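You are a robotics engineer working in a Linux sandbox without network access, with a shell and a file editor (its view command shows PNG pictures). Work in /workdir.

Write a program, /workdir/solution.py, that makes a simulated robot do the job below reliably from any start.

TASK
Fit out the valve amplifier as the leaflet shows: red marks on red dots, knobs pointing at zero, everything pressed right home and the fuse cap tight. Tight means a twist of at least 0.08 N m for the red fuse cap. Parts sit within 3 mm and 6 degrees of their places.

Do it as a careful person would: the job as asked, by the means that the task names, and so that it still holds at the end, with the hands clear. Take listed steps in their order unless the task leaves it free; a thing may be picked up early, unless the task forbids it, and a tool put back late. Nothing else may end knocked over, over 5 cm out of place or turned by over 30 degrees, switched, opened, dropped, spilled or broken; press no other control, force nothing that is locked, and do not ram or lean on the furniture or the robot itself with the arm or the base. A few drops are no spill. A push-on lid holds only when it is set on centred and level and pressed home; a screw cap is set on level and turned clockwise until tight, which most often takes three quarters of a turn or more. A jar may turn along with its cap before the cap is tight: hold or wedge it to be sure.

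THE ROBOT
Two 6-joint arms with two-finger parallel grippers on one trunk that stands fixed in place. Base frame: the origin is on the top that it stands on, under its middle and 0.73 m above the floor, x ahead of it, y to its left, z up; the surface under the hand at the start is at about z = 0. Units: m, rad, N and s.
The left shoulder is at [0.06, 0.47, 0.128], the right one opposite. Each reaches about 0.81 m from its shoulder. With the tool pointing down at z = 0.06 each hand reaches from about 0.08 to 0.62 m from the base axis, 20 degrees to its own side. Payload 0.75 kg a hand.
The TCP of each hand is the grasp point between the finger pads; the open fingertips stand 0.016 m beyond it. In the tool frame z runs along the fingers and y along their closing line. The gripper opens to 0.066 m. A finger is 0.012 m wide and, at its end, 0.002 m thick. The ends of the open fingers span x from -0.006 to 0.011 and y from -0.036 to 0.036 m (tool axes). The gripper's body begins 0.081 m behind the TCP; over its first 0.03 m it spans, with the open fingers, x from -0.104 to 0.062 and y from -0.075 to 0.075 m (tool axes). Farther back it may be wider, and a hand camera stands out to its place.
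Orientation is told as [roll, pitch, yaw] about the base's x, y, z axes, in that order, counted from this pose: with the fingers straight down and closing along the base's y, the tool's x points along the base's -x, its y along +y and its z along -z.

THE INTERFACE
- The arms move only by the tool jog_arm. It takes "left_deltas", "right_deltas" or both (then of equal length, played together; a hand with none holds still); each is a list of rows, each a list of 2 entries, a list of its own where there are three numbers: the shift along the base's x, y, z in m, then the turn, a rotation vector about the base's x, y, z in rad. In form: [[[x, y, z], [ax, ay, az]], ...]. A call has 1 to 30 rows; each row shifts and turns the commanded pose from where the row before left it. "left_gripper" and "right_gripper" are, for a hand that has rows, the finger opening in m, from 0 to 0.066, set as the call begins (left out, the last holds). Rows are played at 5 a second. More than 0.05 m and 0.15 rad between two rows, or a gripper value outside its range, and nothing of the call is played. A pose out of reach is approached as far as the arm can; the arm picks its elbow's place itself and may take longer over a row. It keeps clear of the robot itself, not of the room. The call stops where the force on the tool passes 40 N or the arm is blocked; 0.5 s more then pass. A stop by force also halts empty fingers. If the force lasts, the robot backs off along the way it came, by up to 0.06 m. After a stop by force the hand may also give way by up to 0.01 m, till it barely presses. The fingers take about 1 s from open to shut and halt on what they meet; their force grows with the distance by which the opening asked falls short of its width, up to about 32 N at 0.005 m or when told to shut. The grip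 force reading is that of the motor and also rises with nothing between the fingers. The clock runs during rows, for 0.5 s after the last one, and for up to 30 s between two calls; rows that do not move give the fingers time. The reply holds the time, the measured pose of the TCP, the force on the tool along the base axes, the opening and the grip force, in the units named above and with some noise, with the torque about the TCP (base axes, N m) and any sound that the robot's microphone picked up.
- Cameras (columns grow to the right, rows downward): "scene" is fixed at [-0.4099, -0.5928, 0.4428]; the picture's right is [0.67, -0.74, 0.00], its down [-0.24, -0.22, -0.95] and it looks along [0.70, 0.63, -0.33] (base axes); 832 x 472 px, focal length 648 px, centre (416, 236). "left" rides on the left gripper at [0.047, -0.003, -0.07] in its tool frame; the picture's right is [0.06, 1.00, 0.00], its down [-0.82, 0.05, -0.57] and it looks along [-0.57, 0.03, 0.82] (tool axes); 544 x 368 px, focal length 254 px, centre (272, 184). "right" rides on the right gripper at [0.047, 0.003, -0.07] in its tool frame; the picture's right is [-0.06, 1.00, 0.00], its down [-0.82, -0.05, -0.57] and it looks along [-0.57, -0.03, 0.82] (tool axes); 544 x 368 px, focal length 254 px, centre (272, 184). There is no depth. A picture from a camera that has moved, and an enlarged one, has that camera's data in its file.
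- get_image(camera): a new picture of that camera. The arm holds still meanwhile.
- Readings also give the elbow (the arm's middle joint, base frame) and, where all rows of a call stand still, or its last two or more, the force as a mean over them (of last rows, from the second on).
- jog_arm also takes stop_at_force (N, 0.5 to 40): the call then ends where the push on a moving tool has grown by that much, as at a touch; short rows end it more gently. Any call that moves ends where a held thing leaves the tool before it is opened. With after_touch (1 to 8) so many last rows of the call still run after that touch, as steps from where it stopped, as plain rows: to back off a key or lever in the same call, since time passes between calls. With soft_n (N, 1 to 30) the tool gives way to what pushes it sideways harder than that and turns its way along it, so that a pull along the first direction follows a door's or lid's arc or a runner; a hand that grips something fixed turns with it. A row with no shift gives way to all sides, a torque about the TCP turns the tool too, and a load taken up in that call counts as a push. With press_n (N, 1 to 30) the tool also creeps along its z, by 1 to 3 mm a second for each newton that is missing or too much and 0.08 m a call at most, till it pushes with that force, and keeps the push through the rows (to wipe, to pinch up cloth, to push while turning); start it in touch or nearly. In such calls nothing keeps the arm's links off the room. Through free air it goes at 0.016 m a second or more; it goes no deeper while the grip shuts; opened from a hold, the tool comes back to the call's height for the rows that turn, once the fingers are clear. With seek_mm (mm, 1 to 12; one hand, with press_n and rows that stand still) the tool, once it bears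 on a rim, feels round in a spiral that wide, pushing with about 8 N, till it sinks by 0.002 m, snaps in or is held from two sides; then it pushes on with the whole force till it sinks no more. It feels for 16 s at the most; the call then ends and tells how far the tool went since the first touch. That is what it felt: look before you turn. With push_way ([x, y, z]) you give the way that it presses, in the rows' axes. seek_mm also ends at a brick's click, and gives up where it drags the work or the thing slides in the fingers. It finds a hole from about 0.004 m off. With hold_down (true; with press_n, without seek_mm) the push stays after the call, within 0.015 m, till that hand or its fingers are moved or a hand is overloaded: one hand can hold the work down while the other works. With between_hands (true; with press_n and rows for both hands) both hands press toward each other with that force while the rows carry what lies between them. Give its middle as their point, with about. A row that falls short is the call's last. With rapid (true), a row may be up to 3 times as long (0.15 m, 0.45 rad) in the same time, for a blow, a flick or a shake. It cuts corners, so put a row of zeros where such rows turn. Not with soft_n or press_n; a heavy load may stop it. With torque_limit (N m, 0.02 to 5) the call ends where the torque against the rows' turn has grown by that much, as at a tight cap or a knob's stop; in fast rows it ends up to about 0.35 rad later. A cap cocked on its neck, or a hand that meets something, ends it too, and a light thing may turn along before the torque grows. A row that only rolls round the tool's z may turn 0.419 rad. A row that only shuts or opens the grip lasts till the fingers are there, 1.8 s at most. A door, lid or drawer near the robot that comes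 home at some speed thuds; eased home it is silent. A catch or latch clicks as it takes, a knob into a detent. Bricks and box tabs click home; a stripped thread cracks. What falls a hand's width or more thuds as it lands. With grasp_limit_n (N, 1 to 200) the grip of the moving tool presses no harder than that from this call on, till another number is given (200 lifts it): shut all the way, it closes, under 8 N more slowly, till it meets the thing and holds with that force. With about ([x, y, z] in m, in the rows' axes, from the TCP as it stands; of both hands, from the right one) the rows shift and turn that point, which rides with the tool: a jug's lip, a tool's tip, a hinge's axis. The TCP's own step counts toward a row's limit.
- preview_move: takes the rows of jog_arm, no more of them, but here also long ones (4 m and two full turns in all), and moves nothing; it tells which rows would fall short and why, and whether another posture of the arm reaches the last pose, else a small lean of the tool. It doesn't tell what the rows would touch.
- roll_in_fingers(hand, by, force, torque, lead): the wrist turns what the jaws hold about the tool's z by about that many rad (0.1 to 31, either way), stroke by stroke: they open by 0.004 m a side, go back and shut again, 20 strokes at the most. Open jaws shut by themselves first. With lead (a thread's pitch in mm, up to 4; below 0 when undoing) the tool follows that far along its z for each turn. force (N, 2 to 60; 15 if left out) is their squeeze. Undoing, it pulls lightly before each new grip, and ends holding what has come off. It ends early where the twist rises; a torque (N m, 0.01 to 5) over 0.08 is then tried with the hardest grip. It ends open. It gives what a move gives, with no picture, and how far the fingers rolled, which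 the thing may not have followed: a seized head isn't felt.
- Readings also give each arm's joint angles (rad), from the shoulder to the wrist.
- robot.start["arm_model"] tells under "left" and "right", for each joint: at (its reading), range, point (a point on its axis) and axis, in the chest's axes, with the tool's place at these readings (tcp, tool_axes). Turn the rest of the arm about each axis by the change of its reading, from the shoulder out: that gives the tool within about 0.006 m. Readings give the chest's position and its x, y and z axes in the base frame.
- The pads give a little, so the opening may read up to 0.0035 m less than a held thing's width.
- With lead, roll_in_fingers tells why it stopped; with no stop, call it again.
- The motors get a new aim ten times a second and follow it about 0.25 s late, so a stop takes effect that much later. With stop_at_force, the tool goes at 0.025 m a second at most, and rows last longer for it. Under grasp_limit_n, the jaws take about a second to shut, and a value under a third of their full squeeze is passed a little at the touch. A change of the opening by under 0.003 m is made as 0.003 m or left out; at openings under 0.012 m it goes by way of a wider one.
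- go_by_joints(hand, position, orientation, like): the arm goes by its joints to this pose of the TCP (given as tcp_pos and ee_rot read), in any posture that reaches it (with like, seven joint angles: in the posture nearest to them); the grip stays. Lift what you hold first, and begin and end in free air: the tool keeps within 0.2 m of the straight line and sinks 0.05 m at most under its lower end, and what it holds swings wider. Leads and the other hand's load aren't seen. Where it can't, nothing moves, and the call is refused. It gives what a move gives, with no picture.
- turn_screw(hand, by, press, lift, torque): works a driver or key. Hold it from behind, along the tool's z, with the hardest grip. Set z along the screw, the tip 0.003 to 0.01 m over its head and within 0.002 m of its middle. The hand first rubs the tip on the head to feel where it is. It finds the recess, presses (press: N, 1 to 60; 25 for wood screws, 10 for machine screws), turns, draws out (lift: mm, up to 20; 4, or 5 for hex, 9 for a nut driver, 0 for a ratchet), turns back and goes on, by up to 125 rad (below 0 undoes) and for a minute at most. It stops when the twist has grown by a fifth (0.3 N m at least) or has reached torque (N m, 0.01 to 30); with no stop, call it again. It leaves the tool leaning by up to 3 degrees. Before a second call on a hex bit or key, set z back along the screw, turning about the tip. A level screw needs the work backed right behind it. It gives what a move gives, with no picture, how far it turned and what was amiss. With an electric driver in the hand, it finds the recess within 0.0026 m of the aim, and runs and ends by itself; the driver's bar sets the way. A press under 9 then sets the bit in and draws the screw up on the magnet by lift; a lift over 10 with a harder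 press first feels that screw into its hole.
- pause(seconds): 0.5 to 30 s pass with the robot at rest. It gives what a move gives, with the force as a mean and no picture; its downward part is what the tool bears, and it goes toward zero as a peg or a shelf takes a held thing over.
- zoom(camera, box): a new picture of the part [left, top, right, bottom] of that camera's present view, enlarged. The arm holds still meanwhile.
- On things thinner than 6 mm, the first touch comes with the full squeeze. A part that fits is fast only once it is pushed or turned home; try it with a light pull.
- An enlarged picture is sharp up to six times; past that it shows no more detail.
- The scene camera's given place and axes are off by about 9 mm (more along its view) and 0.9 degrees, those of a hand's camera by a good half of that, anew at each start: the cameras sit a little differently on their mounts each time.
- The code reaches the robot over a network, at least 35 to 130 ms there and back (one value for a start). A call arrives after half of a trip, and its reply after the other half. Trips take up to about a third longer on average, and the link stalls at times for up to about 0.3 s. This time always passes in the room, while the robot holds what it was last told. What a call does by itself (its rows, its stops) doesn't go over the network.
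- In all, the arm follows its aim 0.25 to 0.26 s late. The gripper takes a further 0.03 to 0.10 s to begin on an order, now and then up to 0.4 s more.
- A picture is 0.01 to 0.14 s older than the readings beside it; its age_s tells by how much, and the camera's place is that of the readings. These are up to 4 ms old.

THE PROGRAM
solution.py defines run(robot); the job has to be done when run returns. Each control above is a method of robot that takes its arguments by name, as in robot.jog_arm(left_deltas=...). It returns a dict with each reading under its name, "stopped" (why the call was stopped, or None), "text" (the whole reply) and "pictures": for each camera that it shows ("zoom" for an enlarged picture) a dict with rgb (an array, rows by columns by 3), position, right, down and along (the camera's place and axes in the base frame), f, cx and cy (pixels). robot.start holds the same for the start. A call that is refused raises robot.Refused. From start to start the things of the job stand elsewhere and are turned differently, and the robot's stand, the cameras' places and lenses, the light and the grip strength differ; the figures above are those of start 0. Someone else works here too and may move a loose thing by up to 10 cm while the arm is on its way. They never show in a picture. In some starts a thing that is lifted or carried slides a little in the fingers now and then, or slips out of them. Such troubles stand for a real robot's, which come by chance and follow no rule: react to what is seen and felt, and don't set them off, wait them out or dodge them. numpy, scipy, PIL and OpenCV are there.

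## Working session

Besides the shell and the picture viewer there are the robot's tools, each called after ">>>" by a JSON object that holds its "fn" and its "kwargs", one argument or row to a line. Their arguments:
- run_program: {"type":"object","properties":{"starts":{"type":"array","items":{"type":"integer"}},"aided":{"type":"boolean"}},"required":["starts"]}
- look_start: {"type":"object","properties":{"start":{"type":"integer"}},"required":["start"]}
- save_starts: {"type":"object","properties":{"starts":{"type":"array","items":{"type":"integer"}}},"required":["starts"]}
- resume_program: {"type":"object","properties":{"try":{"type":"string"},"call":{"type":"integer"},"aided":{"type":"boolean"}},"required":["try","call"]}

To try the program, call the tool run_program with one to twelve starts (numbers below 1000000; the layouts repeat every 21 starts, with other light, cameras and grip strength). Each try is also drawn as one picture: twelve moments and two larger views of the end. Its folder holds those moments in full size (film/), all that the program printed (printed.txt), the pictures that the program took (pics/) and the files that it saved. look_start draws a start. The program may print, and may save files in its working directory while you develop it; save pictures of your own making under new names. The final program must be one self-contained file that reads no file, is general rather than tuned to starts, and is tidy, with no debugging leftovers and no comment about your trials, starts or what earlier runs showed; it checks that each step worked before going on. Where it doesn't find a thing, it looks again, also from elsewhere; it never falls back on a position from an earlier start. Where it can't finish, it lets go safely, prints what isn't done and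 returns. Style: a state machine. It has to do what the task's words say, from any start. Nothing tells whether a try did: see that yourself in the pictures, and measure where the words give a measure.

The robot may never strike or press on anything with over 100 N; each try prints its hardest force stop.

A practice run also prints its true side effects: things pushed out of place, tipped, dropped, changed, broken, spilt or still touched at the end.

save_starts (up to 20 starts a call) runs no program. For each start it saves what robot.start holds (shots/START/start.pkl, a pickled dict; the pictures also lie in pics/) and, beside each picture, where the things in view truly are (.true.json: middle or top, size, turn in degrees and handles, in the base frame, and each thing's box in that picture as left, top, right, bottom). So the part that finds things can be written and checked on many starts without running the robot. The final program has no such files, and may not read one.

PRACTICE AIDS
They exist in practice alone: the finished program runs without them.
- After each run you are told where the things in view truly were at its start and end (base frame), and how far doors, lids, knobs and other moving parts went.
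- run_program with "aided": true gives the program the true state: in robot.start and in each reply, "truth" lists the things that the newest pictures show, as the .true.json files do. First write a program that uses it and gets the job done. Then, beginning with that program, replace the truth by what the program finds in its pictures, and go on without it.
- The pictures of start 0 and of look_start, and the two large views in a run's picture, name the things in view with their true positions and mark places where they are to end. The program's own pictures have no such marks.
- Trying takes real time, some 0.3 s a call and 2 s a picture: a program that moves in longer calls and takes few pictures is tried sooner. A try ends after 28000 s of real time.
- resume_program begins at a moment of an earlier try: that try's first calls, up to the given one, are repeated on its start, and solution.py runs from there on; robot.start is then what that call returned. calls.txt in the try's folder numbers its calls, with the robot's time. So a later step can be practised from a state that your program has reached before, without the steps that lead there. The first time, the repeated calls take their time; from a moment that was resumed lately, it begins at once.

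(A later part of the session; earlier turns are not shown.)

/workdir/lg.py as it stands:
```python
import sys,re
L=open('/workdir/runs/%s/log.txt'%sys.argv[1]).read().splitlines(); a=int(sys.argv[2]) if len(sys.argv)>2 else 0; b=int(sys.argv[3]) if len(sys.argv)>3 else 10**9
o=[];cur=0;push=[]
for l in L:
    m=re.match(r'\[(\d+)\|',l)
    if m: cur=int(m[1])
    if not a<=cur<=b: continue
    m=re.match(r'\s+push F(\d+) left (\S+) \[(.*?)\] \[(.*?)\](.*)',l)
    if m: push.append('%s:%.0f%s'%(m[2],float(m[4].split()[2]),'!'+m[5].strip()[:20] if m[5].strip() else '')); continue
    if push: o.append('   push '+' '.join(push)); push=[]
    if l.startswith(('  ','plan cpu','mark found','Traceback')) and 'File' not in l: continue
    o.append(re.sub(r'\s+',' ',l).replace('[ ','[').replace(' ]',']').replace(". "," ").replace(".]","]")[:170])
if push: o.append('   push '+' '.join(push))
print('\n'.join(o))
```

>>> {"fn": "run_program", "kwargs": {
  "starts": [1000,1001,1006,1012,1013,1014,1015,1016,1017,1018,1019,1020],
  "aided": true
}}

```text
start 1000: the program ran to its end; ended at 1452 s after 936 calls; force stops 0; side effects: none; picture: runs/046_start1000/film.png
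truly, at the start (base frame, m): amplifier chassis middle [0.32, 0.02, 0.048], turned -90.0 degrees; ceramic fuse middle [0.168, -0.1, 0.021], turned -128.0 degrees; small valve middle [0.18, 0.363, 0.015], turned -24.0 degrees; small valve middle [0.182, 0.171, 0.015], turned -151.0 degrees; large valve middle [0.377, 0.288, 0.059], turned -69.0 degrees; blue can capacitor middle [0.445, 0.116, 0.017], turned -22.0 degrees; red fuse cap middle [0.252, -0.269, 0.011], turned -9.0 degrees; large cream knob middle [0.113, -0.01, 0.01], turned 112.0 degrees; small cream knob middle [0.194, -0.024, 0.01], turned -107.0 degrees; valve guard middle [0.396, -0.254, 0.032], turned 114.0 degrees; beech valve block middle [0.331, 0.296, 0.011], turned -54.0 degrees; beech fuse block middle [0.168, -0.1, 0.008], turned -128.0 degrees; leaflet middle [0.584, 0.02, 0.133], turned -90.0 degrees; green dotted key middle [0.365, -0.398, 0.009], turned -89.0 degrees
truly, at the end (base frame, m): amplifier chassis middle [0.32, 0.02, 0.048], turned -90.0 degrees; small valve middle [0.346, 0.076, 0.08], turned -89.0 degrees; small valve middle [0.346, 0.124, 0.08], turned -89.0 degrees; large valve middle [0.346, 0.024, 0.089], turned -89.0 degrees; blue can capacitor middle [0.358, -0.036, 0.074], turned -90.0 degrees; red fuse cap middle [0.278, -0.092, 0.064], turned 112.0 degrees; large cream knob middle [0.274, 0.1, 0.06], turned -87.0 degrees; small cream knob middle [0.274, 0.03, 0.06], turned -90.0 degrees; valve guard middle [0.346, 0.073, 0.11], turned -90.0 degrees; black key middle [0.22, -0.5, 0.015], turned -92.0 degrees; purple dotted key middle [0.365, -0.452, 0.009], turned -90.0 degrees; green dotted key middle [0.365, -0.398, 0.009], turned -89.0 degrees; orange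 dotted key middle [0.365, -0.506, 0.009], turned -91.0 degrees; beech valve block middle [0.334, 0.298, 0.011], turned -55.0 degrees; blue dotted key middle [0.365, -0.56, 0.009], turned -89.0 degrees; piano case middle [0.317, -0.72, 0.021], turned -90.0 degrees

start 1001: the program ran to its end; ended at 1730 s after 1139 calls; force stops 0; side effects: none; picture: runs/046_start1001/film.png
truly, at the start (base frame, m): amplifier chassis middle [0.25, -0.015, 0.048], turned 0.0 degrees; small valve middle [0.111, 0.288, 0.015], turned -175.0 degrees; small valve middle [0.29, 0.246, 0.05], turned -110.0 degrees; large valve middle [0.406, 0.228, 0.018], turned 101.0 degrees; blue can capacitor middle [0.293, 0.134, 0.017], turned 136.0 degrees; red fuse cap middle [0.174, -0.249, 0.011], turned -36.0 degrees; large cream knob middle [0.068, 0.12, 0.01], turned 98.0 degrees; small cream knob middle [0.162, 0.105, 0.01], turned -70.0 degrees; valve guard middle [0.398, -0.275, 0.032], turned 127.0 degrees; leaflet middle [0.563, 0.061, 0.133], turned -90.0 degrees; beech valve block middle [0.317, 0.285, 0.011], turned -80.0 degrees; beech fuse block middle [0.25, -0.229, 0.008], turned -62.0 degrees; green dotted key middle [0.365, -0.398, 0.009], turned -89.0 degrees
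truly, at the end (base frame, m): amplifier chassis middle [0.25, -0.015, 0.048], turned 0.0 degrees; small valve middle [0.194, 0.011, 0.08], turned 0.0 degrees; small valve middle [0.146, 0.011, 0.08], turned 0.0 degrees; large valve middle [0.246, 0.011, 0.089], turned 1.0 degrees; blue can capacitor middle [0.306, 0.024, 0.074], turned 0.0 degrees; red fuse cap middle [0.363, -0.056, 0.064], turned -49.0 degrees; large cream knob middle [0.171, -0.061, 0.06], turned 2.0 degrees; small cream knob middle [0.241, -0.061, 0.06], turned -1.0 degrees; valve guard middle [0.197, 0.011, 0.11], turned 0.0 degrees; black key middle [0.22, -0.445, 0.015], turned -89.0 degrees; black key middle [0.22, -0.5, 0.015], turned -92.0 degrees; purple dotted key middle [0.365, -0.452, 0.009], turned -90.0 degrees; black key middle [0.22, -0.555, 0.015], turned -86.0 degrees; green dotted key middle [0.365, -0.398, 0.009], turned -89.0 degrees; orange dotted key middle [0.365, -0.506, 0.009], turned -91.0 degrees; blue dotted key middle [0.365, -0.56, 0.009], turned -89.0 degrees

start 1006: the program ran to its end; ended at 1595 s after 1004 calls; force stops 0; side effects: none; picture: runs/046_start1006/film.png
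truly, at the start (base frame, m): amplifier chassis middle [0.299, 0.033, 0.048], turned -93.0 degrees; ceramic fuse middle [0.236, -0.184, 0.021], turned -81.0 degrees; small valve middle [0.165, 0.326, 0.015], turned -96.0 degrees; small valve middle [0.272, 0.237, 0.05], turned -120.0 degrees; large valve middle [0.442, 0.245, 0.018], turned 84.0 degrees; blue can capacitor middle [0.44, 0.046, 0.017], turned -51.0 degrees; red fuse cap middle [0.16, -0.233, 0.011], turned 171.0 degrees; large cream knob middle [0.1, 0.058, 0.01], turned -7.0 degrees; small cream knob middle [0.166, -0.015, 0.01], turned -123.0 degrees; valve guard middle [0.386, -0.245, 0.032], turned -98.0 degrees; beech valve block middle [0.305, 0.27, 0.011], turned -90.0 degrees; beech fuse block middle [0.236, -0.184, 0.008], turned -81.0 degrees; leaflet middle [0.584, 0.02, 0.133], turned -90.0 degrees; green dotted key middle [0.365, -0.398, 0.009], turned -89.0 degrees
truly, at the end (base frame, m): amplifier chassis middle [0.299, 0.033, 0.048], turned -93.0 degrees; small valve middle [0.328, 0.087, 0.08], turned -93.0 degrees; small valve middle [0.33, 0.135, 0.08], turned -92.0 degrees; large valve middle [0.325, 0.035, 0.089], turned -92.0 degrees; blue can capacitor middle [0.335, -0.025, 0.074], turned -93.0 degrees; red fuse cap middle [0.252, -0.077, 0.064], turned -101.0 degrees; large cream knob middle [0.257, 0.115, 0.06], turned -93.0 degrees; small cream knob middle [0.254, 0.045, 0.06], turned -92.0 degrees; valve guard middle [0.328, 0.084, 0.11], turned -93.0 degrees; black key middle [0.22, -0.445, 0.015], turned -89.0 degrees; black key middle [0.22, -0.5, 0.015], turned -92.0 degrees; purple dotted key middle [0.365, -0.452, 0.009], turned -90.0 degrees; black key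 middle [0.22, -0.555, 0.015], turned -86.0 degrees; green dotted key middle [0.365, -0.398, 0.009], turned -89.0 degrees; orange dotted key middle [0.365, -0.506, 0.009], turned -91.0 degrees; blue dotted key middle [0.365, -0.56, 0.009], turned -89.0 degrees

start 1012: the program ran to its end; ended at 1423 s after 933 calls; force stops 0; side effects: none; picture: runs/046_start1012/film.png
truly, at the start (base frame, m): amplifier chassis middle [0.341, 0.004, 0.048], turned -91.0 degrees; small valve middle [0.167, 0.332, 0.015], turned -45.0 degrees; small valve middle [0.272, 0.237, 0.05], turned -120.0 degrees; large valve middle [0.407, 0.259, 0.018], turned 132.0 degrees; blue can capacitor middle [0.034, 0.187, 0.017], turned 95.0 degrees; red fuse cap middle [0.236, -0.302, 0.011], turned 33.0 degrees; large cream knob middle [0.11, 0.046, 0.01], turned 156.0 degrees; small cream knob middle [0.213, 0.149, 0.01], turned -179.0 degrees; valve guard middle [0.383, -0.273, 0.032], turned -135.0 degrees; beech valve block middle [0.305, 0.27, 0.011], turned -90.0 degrees; beech fuse block middle [0.16, -0.057, 0.008], turned -98.0 degrees; leaflet middle [0.584, 0.02, 0.133], turned -90.0 degrees; green dotted key middle [0.365, -0.398, 0.009], turned -89.0 degrees
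truly, at the end (base frame, m): amplifier chassis middle [0.341, 0.004, 0.048], turned -91.0 degrees; small valve middle [0.368, 0.059, 0.08], turned -90.0 degrees; small valve middle [0.369, 0.107, 0.08], turned -92.0 degrees; large valve middle [0.367, 0.007, 0.089], turned -91.0 degrees; blue can capacitor middle [0.377, -0.053, 0.074], turned -91.0 degrees; red fuse cap middle [0.296, -0.107, 0.064], turned -119.0 degrees; large cream knob middle [0.297, 0.085, 0.06], turned -92.0 degrees; small cream knob middle [0.295, 0.015, 0.06], turned -93.0 degrees; valve guard middle [0.368, 0.056, 0.11], turned -91.0 degrees; black key middle [0.22, -0.445, 0.015], turned -89.0 degrees; black key middle [0.22, -0.5, 0.015], turned -92.0 degrees; purple dotted key middle [0.365, -0.452, 0.009], turned -90.0 degrees; black key middle [0.22, -0.555, 0.015], turned -86.0 degrees; green dotted key middle [0.365, -0.398, 0.009], turned -89.0 degrees; orange dotted key middle [0.365, -0.506, 0.009], turned -91.0 degrees; blue dotted key middle [0.365, -0.56, 0.009], turned -89.0 degrees

start 1013: the program ran to its end; ended at 1467 s after 919 calls; force stops 0; side effects: none; picture: runs/046_start1013/film.png
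truly, at the start (base frame, m): amplifier chassis middle [0.387, 0.085, 0.048], turned -85.0 degrees; small valve middle [0.379, 0.384, 0.05], turned -68.0 degrees; small valve middle [0.381, 0.318, 0.05], turned -118.0 degrees; large valve middle [0.447, 0.32, 0.059], turned -103.0 degrees; blue can capacitor middle [0.188, 0.268, 0.017], turned 68.0 degrees; red fuse cap middle [0.361, -0.117, 0.011], turned -141.0 degrees; large cream knob middle [0.093, 0.044, 0.01], turned -88.0 degrees; small cream knob middle [0.194, 0.128, 0.01], turned -23.0 degrees; valve guard middle [0.498, -0.187, 0.032], turned -179.0 degrees; beech fuse block middle [0.19, -0.118, 0.008], turned -68.0 degrees; beech valve block middle [0.413, 0.352, 0.011], turned -88.0 degrees; leaflet middle [0.627, 0.144, 0.133], turned -92.0 degrees; green dotted key middle [0.415, -0.348, 0.009], turned -89.0 degrees
truly, at the end (base frame, m): amplifier chassis middle [0.387, 0.085, 0.048], turned -85.0 degrees; small valve middle [0.404, 0.19, 0.08], turned -85.0 degrees; small valve middle [0.408, 0.143, 0.08], turned -85.0 degrees; large valve middle [0.413, 0.091, 0.089], turned -85.0 degrees; blue can capacitor middle [0.43, 0.032, 0.074], turned -85.0 degrees; red fuse cap middle [0.355, -0.031, 0.064], turned 166.0 degrees; large cream knob middle [0.334, 0.16, 0.06], turned -85.0 degrees; small cream knob middle [0.34, 0.091, 0.06], turned -85.0 degrees; valve guard middle [0.408, 0.14, 0.11], turned 95.0 degrees; black key middle [0.27, -0.45, 0.015], turned -92.0 degrees; black key middle [0.27, -0.395, 0.015], turned -89.0 degrees; black key middle [0.27, -0.505, 0.015], turned -86.0 degrees; orange dotted key middle [0.415, -0.456, 0.009], turned -91.0 degrees; purple dotted key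 middle [0.415, -0.402, 0.009], turned -90.0 degrees; blue dotted key middle [0.415, -0.51, 0.009], turned -89.0 degrees; beech valve block middle [0.413, 0.352, 0.011], turned -88.0 degrees

start 1014: the program ran to its end; ended at 1437 s after 907 calls; force stops 0; side effects: none; picture: runs/046_start1014/film.png
truly, at the start (base frame, m): amplifier chassis middle [0.422, 0.025, 0.048], turned -87.0 degrees; ceramic fuse middle [0.269, -0.108, 0.021], turned -62.0 degrees; small valve middle [0.322, 0.303, 0.05], turned -70.0 degrees; small valve middle [0.255, 0.263, 0.015], turned 7.0 degrees; large valve middle [0.388, 0.237, 0.059], turned -105.0 degrees; blue can capacitor middle [0.47, 0.246, 0.017], turned 19.0 degrees; red fuse cap middle [0.253, -0.215, 0.011], turned -113.0 degrees; large cream knob middle [0.213, 0.178, 0.01], turned -98.0 degrees; small cream knob middle [0.21, 0.005, 0.01], turned 37.0 degrees; valve guard middle [0.455, -0.264, 0.032], turned 112.0 degrees; beech valve block middle [0.355, 0.27, 0.011], turned -90.0 degrees; beech fuse block middle [0.269, -0.108, 0.008], turned -62.0 degrees; leaflet middle [0.634, 0.02, 0.133], turned -90.0 degrees; green dotted key middle [0.415, -0.398, 0.009], turned -89.0 degrees
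truly, at the end (base frame, m): amplifier chassis middle [0.422, 0.025, 0.048], turned -87.0 degrees; small valve middle [0.443, 0.13, 0.08], turned -86.0 degrees; small valve middle [0.445, 0.082, 0.08], turned -86.0 degrees; large valve middle [0.448, 0.03, 0.089], turned -87.0 degrees; blue can capacitor middle [0.463, -0.029, 0.074], turned -87.0 degrees; red fuse cap middle [0.386, -0.089, 0.064], turned 86.0 degrees; large cream knob middle [0.372, 0.103, 0.06], turned -87.0 degrees; small cream knob middle [0.376, 0.033, 0.06], turned -88.0 degrees; valve guard middle [0.445, 0.079, 0.11], turned -87.0 degrees; black key middle [0.27, -0.445, 0.015], turned -89.0 degrees; black key middle [0.27, -0.5, 0.015], turned -92.0 degrees; black key middle [0.27, -0.555, 0.015], turned -86.0 degrees; purple dotted key middle [0.415, -0.452, 0.009], turned -90.0 degrees; green dotted key middle [0.415, -0.398, 0.009], turned -89.0 degrees; orange dotted key middle [0.415, -0.506, 0.009], turned -91.0 degrees; blue dotted key middle [0.415, -0.56, 0.009], turned -89.0 degrees

start 1015: the program ran to its end; ended at 1496 s after 1001 calls; force stops 0; side effects: none; picture: runs/046_start1015/film.png
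truly, at the start (base frame, m): amplifier chassis middle [0.327, -0.001, 0.048], turned -89.0 degrees; small valve middle [0.324, 0.374, 0.015], turned 3.0 degrees; small valve middle [0.27, 0.218, 0.05], turned -119.0 degrees; large valve middle [0.43, 0.278, 0.018], turned 165.0 degrees; blue can capacitor middle [0.085, 0.281, 0.017], turned -107.0 degrees; red fuse cap middle [0.149, -0.336, 0.011], turned 113.0 degrees; large cream knob middle [0.146, 0.211, 0.01], turned 60.0 degrees; small cream knob middle [0.129, 0.053, 0.01], turned -44.0 degrees; valve guard middle [0.368, -0.276, 0.032], turned -92.0 degrees; beech valve block middle [0.303, 0.251, 0.011], turned -89.0 degrees; leaflet middle [0.575, 0.02, 0.133], turned -90.0 degrees; beech fuse block middle [0.133, -0.151, 0.008], turned -60.0 degrees; green dotted key middle [0.365, -0.398, 0.009], turned -89.0 degrees; purple dotted key middle [0.365, -0.452, 0.009], turned -90.0 degrees
truly, at the end (base frame, m): amplifier chassis middle [0.327, -0.001, 0.048], turned -89.0 degrees; small valve middle [0.352, 0.055, 0.08], turned -88.0 degrees; small valve middle [0.351, 0.103, 0.08], turned -89.0 degrees; large valve middle [0.353, 0.003, 0.089], turned -89.0 degrees; blue can capacitor middle [0.366, -0.056, 0.074], turned -89.0 degrees; red fuse cap middle [0.287, -0.114, 0.064], turned -51.0 degrees; large cream knob middle [0.279, 0.078, 0.06], turned -89.0 degrees; small cream knob middle [0.281, 0.008, 0.06], turned -90.0 degrees; valve guard middle [0.352, 0.052, 0.11], turned -89.0 degrees; black key middle [0.22, -0.445, 0.015], turned -89.0 degrees; black key middle [0.22, -0.5, 0.015], turned -92.0 degrees; purple dotted key middle [0.365, -0.452, 0.009], turned -90.0 degrees; green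 dotted key middle [0.365, -0.398, 0.009], turned -89.0 degrees; black key middle [0.22, -0.555, 0.015], turned -86.0 degrees; orange dotted key middle [0.365, -0.506, 0.009], turned -91.0 degrees; blue dotted key middle [0.365, -0.56, 0.009], turned -89.0 degrees

start 1016: the program ran to its end; ended at 2017 s after 1316 calls; force stops 0; side effects: none; picture: runs/046_start1016/film.png
truly, at the start (base frame, m): amplifier chassis middle [0.38, 0.016, 0.048], turned -87.0 degrees; ceramic fuse middle [0.244, -0.161, 0.021], turned -85.0 degrees; small valve middle [0.389, 0.411, 0.015], turned -177.0 degrees; small valve middle [0.206, 0.275, 0.015], turned 147.0 degrees; large valve middle [0.39, 0.274, 0.018], turned 168.0 degrees; blue can capacitor middle [0.053, 0.193, 0.017], turned 38.0 degrees; red fuse cap middle [0.227, -0.236, 0.011], turned -108.0 degrees; large cream knob middle [0.201, 0.158, 0.01], turned -58.0 degrees; small cream knob middle [0.133, 0.029, 0.01], turned -39.0 degrees; valve guard middle [0.445, -0.304, 0.032], turned -7.0 degrees; beech valve block middle [0.305, 0.27, 0.011], turned -90.0 degrees; beech fuse block middle [0.244, -0.161, 0.008], turned -85.0 degrees; leaflet middle [0.584, 0.02, 0.133], turned -90.0 degrees; green dotted key middle [0.365, -0.398, 0.009], turned -89.0 degrees
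truly, at the end (base frame, m): amplifier chassis middle [0.38, 0.016, 0.048], turned -87.0 degrees; small valve middle [0.403, 0.074, 0.08], turned -86.0 degrees; small valve middle [0.4, 0.122, 0.08], turned -86.0 degrees; large valve middle [0.406, 0.022, 0.089], turned -87.0 degrees; blue can capacitor middle [0.421, -0.037, 0.074], turned -87.0 degrees; red fuse cap middle [0.345, -0.098, 0.064], turned 120.0 degrees; large cream knob middle [0.33, 0.093, 0.06], turned -86.0 degrees; small cream knob middle [0.334, 0.023, 0.06], turned -86.0 degrees; valve guard middle [0.403, 0.071, 0.11], turned -87.0 degrees; black key middle [0.22, -0.445, 0.015], turned -89.0 degrees; black key middle [0.22, -0.5, 0.015], turned -92.0 degrees; purple dotted key middle [0.365, -0.452, 0.009], turned -90.0 degrees; green dotted key middle [0.365, -0.398, 0.009], turned -89.0 degrees; black key middle [0.22, -0.555, 0.015], turned -86.0 degrees; orange dotted key middle [0.365, -0.506, 0.009], turned -91.0 degrees; blue dotted key middle [0.365, -0.56, 0.009], turned -89.0 degrees

start 1017: the program ran to its end; ended at 1286 s after 866 calls; force stops 0; side effects: none; picture: runs/046_start1017/film.png
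truly, at the start (base frame, m): amplifier chassis middle [0.37, 0.034, 0.048], turned -87.0 degrees; ceramic fuse middle [0.237, -0.165, 0.021], turned -62.0 degrees; small valve middle [0.269, 0.352, 0.015], turned -79.0 degrees; small valve middle [0.272, 0.237, 0.05], turned -120.0 degrees; large valve middle [0.338, 0.237, 0.059], turned -105.0 degrees; blue can capacitor middle [0.425, 0.285, 0.017], turned 170.0 degrees; red fuse cap middle [0.237, -0.225, 0.011], turned 70.0 degrees; large cream knob middle [0.142, 0.205, 0.01], turned -71.0 degrees; small cream knob middle [0.215, -0.041, 0.01], turned 37.0 degrees; valve guard middle [0.386, -0.278, 0.032], turned 91.0 degrees; beech valve block middle [0.305, 0.27, 0.011], turned -90.0 degrees; beech fuse block middle [0.237, -0.165, 0.008], turned -62.0 degrees; leaflet middle [0.578, 0.041, 0.133], turned -87.0 degrees; green dotted key middle [0.365, -0.398, 0.009], turned -89.0 degrees
truly, at the end (base frame, m): amplifier chassis middle [0.37, 0.034, 0.048], turned -87.0 degrees; small valve middle [0.393, 0.092, 0.08], turned -86.0 degrees; small valve middle [0.39, 0.139, 0.08], turned -88.0 degrees; large valve middle [0.396, 0.039, 0.089], turned -88.0 degrees; blue can capacitor middle [0.411, -0.02, 0.074], turned -87.0 degrees; red fuse cap middle [0.334, -0.08, 0.064], turned -18.0 degrees; large cream knob middle [0.32, 0.112, 0.06], turned -87.0 degrees; small cream knob middle [0.323, 0.042, 0.06], turned -89.0 degrees; valve guard middle [0.393, 0.089, 0.11], turned -87.0 degrees; purple dotted key middle [0.365, -0.452, 0.009], turned -90.0 degrees; green dotted key middle [0.365, -0.398, 0.009], turned -89.0 degrees; orange dotted key middle [0.365, -0.506, 0.009], turned -91.0 degrees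; blue dotted key middle [0.365, -0.56, 0.009], turned -89.0 degrees; beech valve block middle [0.305, 0.271, 0.011], turned -90.0 degrees; beech fuse block middle [0.234, -0.167, 0.008], turned -62.0 degrees; piano case middle [0.317, -0.72, 0.021], turned -90.0 degrees

start 1018: the program ran to its end; ended at 1446 s after 952 calls; force stops 0; side effects: none; picture: runs/046_start1018/film.png
truly, at the start (base frame, m): amplifier chassis middle [0.393, 0.065, 0.048], turned -83.0 degrees; ceramic fuse middle [0.259, -0.009, 0.021], turned -83.0 degrees; small valve middle [0.379, 0.338, 0.05], turned -71.0 degrees; small valve middle [0.378, 0.272, 0.05], turned -121.0 degrees; large valve middle [0.444, 0.27, 0.059], turned -106.0 degrees; blue can capacitor middle [0.537, 0.355, 0.017], turned 67.0 degrees; red fuse cap middle [0.312, -0.231, 0.011], turned 36.0 degrees; large cream knob middle [0.085, 0.102, 0.01], turned -82.0 degrees; small cream knob middle [0.194, 0.144, 0.01], turned -42.0 degrees; valve guard middle [0.554, -0.223, 0.032], turned -2.0 degrees; beech fuse block middle [0.259, -0.009, 0.008], turned -83.0 degrees; beech valve block middle [0.412, 0.304, 0.011], turned -91.0 degrees; leaflet middle [0.611, 0.089, 0.133], turned -87.0 degrees; green dotted key middle [0.415, -0.348, 0.009], turned -89.0 degrees; black key middle [0.27, -0.395, 0.015], turned -89.0 degrees
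truly, at the end (base frame, m): amplifier chassis middle [0.393, 0.065, 0.048], turned -83.0 degrees; small valve middle [0.413, 0.124, 0.08], turned -82.0 degrees; small valve middle [0.407, 0.171, 0.08], turned -83.0 degrees; large valve middle [0.419, 0.072, 0.089], turned -83.0 degrees; blue can capacitor middle [0.437, 0.014, 0.074], turned -83.0 degrees; red fuse cap middle [0.364, -0.051, 0.064], turned 2.0 degrees; large cream knob middle [0.338, 0.139, 0.06], turned -84.0 degrees; small cream knob middle [0.346, 0.07, 0.06], turned -85.0 degrees; valve guard middle [0.413, 0.121, 0.11], turned -83.0 degrees; black key middle [0.27, -0.45, 0.015], turned -92.0 degrees; black key middle [0.27, -0.395, 0.015], turned -89.0 degrees; black key middle [0.27, -0.505, 0.015], turned -86.0 degrees; orange dotted key middle [0.415, -0.456, 0.009], turned -91.0 degrees; purple dotted key middle [0.415, -0.402, 0.009], turned -90.0 degrees; blue dotted key middle [0.415, -0.51, 0.009], turned -89.0 degrees; green dotted key middle [0.415, -0.348, 0.009], turned -89.0 degrees

start 1019: the program ran to its end; ended at 1495 s after 976 calls; force stops 0; side effects: none; picture: runs/046_start1019/film.png
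truly, at the start (base frame, m): amplifier chassis middle [0.287, -0.048, 0.048], turned 180.0 degrees; small valve middle [0.112, 0.283, 0.015], turned 132.0 degrees; small valve middle [0.256, 0.197, 0.05], turned -122.0 degrees; large valve middle [0.416, 0.218, 0.018], turned 109.0 degrees; blue can capacitor middle [0.379, 0.34, 0.017], turned 48.0 degrees; red fuse cap middle [0.238, -0.282, 0.011], turned -165.0 degrees; large cream knob middle [0.101, 0.109, 0.01], turned -103.0 degrees; small cream knob middle [0.192, 0.138, 0.01], turned 36.0 degrees; valve guard middle [0.376, -0.271, 0.032], turned 135.0 degrees; beech valve block middle [0.29, 0.229, 0.011], turned -92.0 degrees; beech fuse block middle [0.226, -0.184, 0.008], turned -53.0 degrees; leaflet middle [0.584, 0.02, 0.133], turned -90.0 degrees; green dotted key middle [0.365, -0.398, 0.009], turned -89.0 degrees
truly, at the end (base frame, m): amplifier chassis middle [0.287, -0.048, 0.048], turned 180.0 degrees; small valve middle [0.343, -0.074, 0.08], turned -180.0 degrees; small valve middle [0.391, -0.074, 0.08], turned 180.0 degrees; large valve middle [0.291, -0.074, 0.089], turned -179.0 degrees; blue can capacitor middle [0.231, -0.086, 0.074], turned 180.0 degrees; red fuse cap middle [0.175, -0.006, 0.064], turned 16.0 degrees; large cream knob middle [0.367, -0.002, 0.06], turned 179.0 degrees; small cream knob middle [0.297, -0.002, 0.06], turned 179.0 degrees; valve guard middle [0.34, -0.074, 0.11], turned 180.0 degrees; black key middle [0.22, -0.445, 0.015], turned -89.0 degrees; black key middle [0.22, -0.5, 0.015], turned -92.0 degrees; purple dotted key middle [0.365, -0.452, 0.009], turned -90.0 degrees; black key middle [0.22, -0.555, 0.015], turned -86.0 degrees; green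 dotted key middle [0.365, -0.398, 0.009], turned -89.0 degrees; orange dotted key middle [0.365, -0.506, 0.009], turned -91.0 degrees; blue dotted key middle [0.365, -0.56, 0.009], turned -89.0 degrees

start 1020: the program ran to its end; ended at 1707 s after 1121 calls; force stops 0; side effects: none; picture: runs/046_start1020/film.png
truly, at the start (base frame, m): amplifier chassis middle [0.364, 0.012, 0.048], turned -85.0 degrees; ceramic fuse middle [0.203, -0.179, 0.021], turned -58.0 degrees; small valve middle [0.309, 0.285, 0.05], turned -71.0 degrees; small valve middle [0.308, 0.22, 0.05], turned -121.0 degrees; large valve middle [0.481, 0.257, 0.018], turned -4.0 degrees; red fuse cap middle [0.246, -0.241, 0.011], turned -126.0 degrees; large cream knob middle [0.21, 0.196, 0.01], turned -156.0 degrees; small cream knob middle [0.18, -0.044, 0.01], turned -99.0 degrees; valve guard middle [0.497, -0.279, 0.032], turned 142.0 degrees; beech valve block middle [0.342, 0.252, 0.011], turned -91.0 degrees; beech fuse block middle [0.203, -0.179, 0.008], turned -58.0 degrees; leaflet middle [0.624, 0.046, 0.133], turned -90.0 degrees; green dotted key middle [0.415, -0.398, 0.009], turned -89.0 degrees; black key middle [0.27, -0.445, 0.015], turned -89.0 degrees; purple dotted key middle [0.415, -0.452, 0.009], turned -90.0 degrees
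truly, at the end (base frame, m): amplifier chassis middle [0.364, 0.012, 0.048], turned -85.0 degrees; small valve middle [0.381, 0.118, 0.08], turned -85.0 degrees; small valve middle [0.385, 0.07, 0.08], turned -85.0 degrees; large valve middle [0.389, 0.019, 0.089], turned -84.0 degrees; blue can capacitor middle [0.406, -0.04, 0.074], turned -85.0 degrees; red fuse cap middle [0.331, -0.103, 0.064], turned -122.0 degrees; large cream knob middle [0.311, 0.088, 0.06], turned -86.0 degrees; small cream knob middle [0.317, 0.019, 0.06], turned -85.0 degrees; valve guard middle [0.385, 0.067, 0.11], turned 95.0 degrees; black key middle [0.27, -0.445, 0.015], turned -89.0 degrees; black key middle [0.27, -0.5, 0.015], turned -92.0 degrees; black key middle [0.27, -0.555, 0.015], turned -86.0 degrees; purple dotted key middle [0.415, -0.452, 0.009], turned -90.0 degrees; green dotted key middle [0.415, -0.398, 0.009], turned -89.0 degrees; orange dotted key middle [0.415, -0.506, 0.009], turned -91.0 degrees; blue dotted key middle [0.415, -0.56, 0.009], turned -89.0 degrees
```

```bash
cd /workdir; python3 lg.py 046_start1001 800 1140 | cut -c1-210 | head -110
```

```text
[801|1199] locate [162] guard 0.59 d [0.6 -0.7 0.1 0.3 -0.2 0.2] 
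[801|1199] == TAKE guard cpu 165 rss 297/304
[801|1199] grip right cost 8.19 h125 w48 tilt 75 eye [-2 55 193]
[805|1220] last look [163] guard 0.50 d [-0 0.8 -1.2 0.2 0.3 -0] 
[811|1231] closed 47.6 gap 66 F 32.6 miss [-0.4 -0 -0 0 -0.2 0.2]
[813|1234] held [164] guard 0.54 d [0.4 0.2 -0.6 -0.1 -0.1 0.1] (slid 0.54 kept 0.54)
[813|1234] == CARRY guard cpu 172 rss 297/304
[813|1234] place costs=[5.6 2.3 inf]
[813|1234] == BRING guard cpu 172 rss 297/304
[817|1240] swung [165] guard 0.40 d [-0.8 -0.8 -0.4 -0.5 0.4 0.2] (stayed 0.40)
[817|1240] held [166] guard 0.40 d [-0.9 -0.7 -0.4 -0.4 0.5 0.2] (slid 0.39 kept 0.40)
[821|1246] glimpse shift=[-1.8 -2.2 -0.1]
[824|1247] glimpse shift=[0.5 0.5 0.1]
[824|1247] measure [167, 168] guard 0.40 d [-0 -0 -0.1 -0 0 -0] marks [5, 10] ERR [1.7 1 98 0.5 0.2 0.3] TRUE [-1 0 108] yaw -180 tilt 1
[825|1249] == ALIGN guard cpu 174 rss 297/304
[832|1262] glimpse shift=False
[832|1262] measure [169, 170] guard 0.54 d [1.2 0.4 0.4 0.3 -0.7 -0.2] marks [0, 8] ERR [1.2 -0.8 3.2 0.1 -0.7 -0.1] TRUE [0 1 14] yaw -180 tilt 1
[839|1273] glimpse shift=False
[839|1273] measure [171, 172] guard 0.53 d [0.1 0 0.3 0 -0.1 -0.2] marks [0, 8] ERR [0.1 -1.1 4.6 -0.3 0.1 0.2] TRUE [0 1 15] yaw -180 tilt 0
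[846|1283] glimpse shift=False
[846|1283] measure [173, 174] guard 0.56 d [0.1 -0.1 0.2 -0.2 -0 0.1] marks [0, 8] ERR [1.5 -0.3 2.5 -0 -0.1 0.1] TRUE [-1 0 13] yaw -180 tilt 0
[853|1293] glimpse shift=False
[853|1293] measure [175, 176] guard 0.55 d [-0.1 0 -0.1 0.1 0 -0] marks [0, 9] ERR [2.1 -0.8 4.9 -0.1 -0.4 -0.2] TRUE [-1 1 16] yaw -180 tilt 0
[853|1293] SETBACK ALIGN Setback the guard does not come to rest over its place | align:3161 align:2813
[853|1293] == RECOVER guard cpu 175 rss 298/304
[854|1296] == FIND_CHASSIS guard cpu 175 rss 298/304
[862|1313] chassis left 22 [242.6 -14.9 -1.1 -0.1 -0.1 0.3] ([0.25, -0.015, 0.048], 0.0)
[862|1313] == CHOOSE guard cpu 176 rss 298/304
[862|1313] == CARRY guard cpu 176 rss 298/304
[862|1313] place costs=[inf 2.3 inf]
[862|1313] == BRING guard cpu 176 rss 298/304
[868|1327] swung [177] guard 0.41 d [-1 -1.1 -0.7 -0.6 0.6 0.5] (stayed 0.41)
[868|1327] held [178] guard 0.41 d [-0.9 -1 -0.6 -0.6 0.6 0.4] (slid 0.41 kept 0.41)
[872|1332] glimpse shift=[-1.8 -2 -0.1]
[875|1334] glimpse shift=[-0 0 0]
[875|1334] measure [179, 180] guard 0.54 d [0.4 0.3 -0.3 0.2 -0.3 -0.2] marks [5, 11] ERR [-0.6 0.1 98.1 0.4 -0.4 -0.6] TRUE [1 1 109] yaw -180 tilt 1
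[876|1336] == ALIGN guard cpu 179 rss 298/304
[883|1350] glimpse shift=[0.9 -0.2 0.2]
[883|1350] measure [181, 182] guard 0.51 d [0.5 0.4 1 0.2 -0.3 -0.2] marks [0, 9] ERR [0.6 1.1 3.2 0.2 -0.3 -0.3] TRUE [0 -1 14] yaw -180 tilt 0
[890|1360] glimpse shift=False
[890|1360] measure [183, 184] guard 0.50 d [0 0 -0.1 0.1 0 -0.1] marks [0, 9] ERR [-0.3 -0.3 5.1 -0.1 0 -0.3] TRUE [1 0 16] yaw -180 tilt 0
[890|1360] == PRESS guard cpu 179 rss 298/304
   push 15.8:1 12.7:2 11.2:3 8.6:1 6.1:1 4.5:1 4.1:4 3.8:7 3.6:8 3.5:11 3.3:13 3.4:16 3.4:20 2.8:21 0.6:22
[908|1376] stayed shift=False
[908|1376] SETBACK PRESS Setback the chassis is not where it was | press:3165 press:2835 measure:2760 look:2739 still_watched:2727
[908|1376] == RECOVER guard cpu 180 rss 299/304
   push 16.9:-6 15.4:-4 13.1:-6 11.0:-8 7.1:-8 3.6:-6 -0.2:-8
[918|1388] == FIND_CHASSIS guard cpu 180 rss 299/304
[925|1401] chassis left 20 [241.5 -15.7 -0.7 -0.2 -0.1 0.2] ([0.25, -0.015, 0.048], 0.0)
[925|1401] == CHOOSE guard cpu 181 rss 299/304
[925|1401] == CARRY guard cpu 181 rss 299/304
[925|1401] place costs=[inf 2.3 inf]
[925|1401] == BRING guard cpu 181 rss 299/304
[931|1414] swung [185] guard 0.40 d [0.8 -13.4 -1.5 -4.1 0 1] (stayed 0.40)
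[931|1414] held [186] guard 0.40 d [-0.7 -5.4 3.4 -1.9 0.4 0.8] (slid 0.40 kept 0.28)
[931|1414] SETBACK BRING Slid the guard has slid in the fingers | bring:3155 arrive:2796 check_hold:2542
[931|1414] == CHOOSE guard cpu 183 rss 299/304
[931|1414] == CARRY guard cpu 183 rss 299/304
[931|1414] place costs=[inf 2.3 inf]
[931|1414] == BRING guard cpu 183 rss 299/304
[935|1417] swung [187] guard 0.42 d [1.3 -7.8 -5.1 -2.1 -0.4 0.2] (stayed 0.41)
[935|1417] held [188] guard 0.40 d [0.1 -0 0 -0 -0 0] (slid 0.40 kept 0.40)
[939|1422] glimpse shift=[-1.8 -2.2 -0.2]
[942|1423] glimpse shift=[0.4 -0.1 0]
[942|1423] measure [189, 190] guard 0.39 d [-0.1 -0.1 -0 -0 0.1 -0] marks [5, 10] ERR [2.6 0.7 98.7 -0 -0.1 0.3] TRUE [-2 1 109] yaw -180 tilt 2
[943|1425] == ALIGN guard cpu 185 rss 299/304
[950|1439] glimpse shift=False
[950|1439] measure [191, 192] guard 0.51 d [0.1 -2.5 -0.3 -1.7 -0.1 -0.3] marks [0, 7] ERR [0.3 -4 3.1 -1.9 -0.2 -0.1] TRUE [0 2 14] yaw -180 tilt 2
[957|1450] glimpse shift=False
[957|1450] measure [193, 194] guard 0.53 d [0.1 -0.2 -0.1 -0.1 -0 0.1] marks [0, 9] ERR [-1.5 -0.6 4.4 0.1 0.5 0.2] TRUE [1 1 15] yaw -180 tilt 1
[963|1458] glimpse shift=False
[963|1458] measure [195, 196] guard 0.53 d [0 0.2 -0.2 0.1 -0.1 -0.3] marks [0, 8] ERR [-0.2 0.5 4.4 0.2 -0.1 -0] TRUE [1 -1 15] yaw -180 tilt 0
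[963|1458] == PRESS guard cpu 185 rss 300/304
   push 15.5:0 12.6:1 11.7:3 5.5:0 4.7:2 4.4:5 4.3:8 4.2:10 4.0:15 3.9:16 3.0:18 1.1:18 0.0:20
[979|1472] stayed shift=False
[979|1472] SETBACK PRESS Setback the chassis is not where it was | press:3165 press:2835 measure:2760 look:2739 still_watched:2727
[979|1472] == RECOVER guard cpu 185 rss 300/304
   push 17.3:-5 15.5:-6 11.4:-8 11.8:-6 9.3:-5 6.2:-6 3.1:-7 -0.8:-6
[990|1485] == FIND_CHASSIS guard cpu 185 rss 300/304
[997|1499] chassis left 20 [242.6 -16.6 0.1 -0.3 -0.1 0.4] ([0.25, -0.015, 0.048], 0.0)
[997|1499] == CHOOSE guard cpu 187 rss 300/304
[997|1499] == SET_DOWN guard cpu 187 rss 300/304
[1003|1515] swung [197] guard 0.45 d [-1.3 -60.6 16.8 -29.3 0.7 -0.1] (stayed 0.21)
[1008|1528] swung [198, 199] guard 0.58 d [-1.8 -58.7 16.9 -28.7 0.9 -0.5] (stayed 0.15)
[1008|1528] held [200] guard 0.58 d [-2.1 -58.7 17.8 -28.6 1.2 -0.3] (slid 0.22 kept 0.08)
[1008|1528] SETBACK SET_DOWN Slid the guard has slid in the fingers | set_down:3136 set_down:2575 check_hold:2542
[1008|1528] == CHOOSE guard cpu 196 rss 301/304
[1008|1528] == SET_DOWN guard cpu 196 rss 301/304
[1012|1545] held [201] guard 0.52 d [1.2 -16.6 -2.4 -7.8 -0.6 -0.1] (slid 0.52 kept 0.21)
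[1012|1545] SETBACK SET_DOWN Slid the guard has slid in the fingers | set_down:3136 set_down:2575 check_hold:2542
[1012|1545] == CHOOSE guard cpu 200 rss 301/304
[1012|1545] == SET_DOWN guard cpu 200 rss 301/304
[1016|1561] held [202] guard 0.51 d [-0.2 -5 -1.6 -2 0.1 -0.1] (slid 0.53 kept 0.51)
[1021|1572] above rest [-0.1 1.3 7.9 0.1 -0.2 -0.2]
   push 15.5:0 14.2:1 12.5:1 11.2:0 9.7:1 7.9:0 7.0:2 6.5:5
[1032|1584] == CHOOSE guard cpu 205 rss 301/304
[1032|1584] == LOCATE guard cpu 205 rss 301/304
[1035|1586] locate [203] guard 0.65 d [-0.9 2.5 -2.4 0.2 -0.2 -0.8] 
[1035|1586] == TAKE guard cpu 211 rss 301/304
[1035|1586] grip right cost 2.07 h125 w48 tilt 15 eye [2 31 206]
[1038|1599] last look [204] guard 0.51 d [1 -0.9 -0.5 -0.6 -0.1 0.2] 
[1043|1608] closed 47.6 gap 66 F 33.2 miss [0.6 -0.3 -0 -0.1 -0 -0.2]
[1045|1610] held [205] guard 0.62 d [-0.2 -1.2 -0.4 -0.7 -0.1 0] (slid 0.62 kept 0.62)
[1045|1610] == CARRY guard cpu 211 rss 301/304
[1045|1610] place costs=[inf 0.3 inf]
[1045|1610] == BRING guard cpu 211 rss 301/304
[1049|1616] swung [206] guard 0.44 d [-0.1 0.5 -0 0.3 0.1 -0.1] (stayed 0.46)
[1049|1616] held [207] guard 0.46 d [-0.1 -0.2 0 -0.1 0.1 -0] (slid 0.45 kept 0.46)
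[1053|1622] glimpse shift=False
[1056|1624] glimpse shift=False
```

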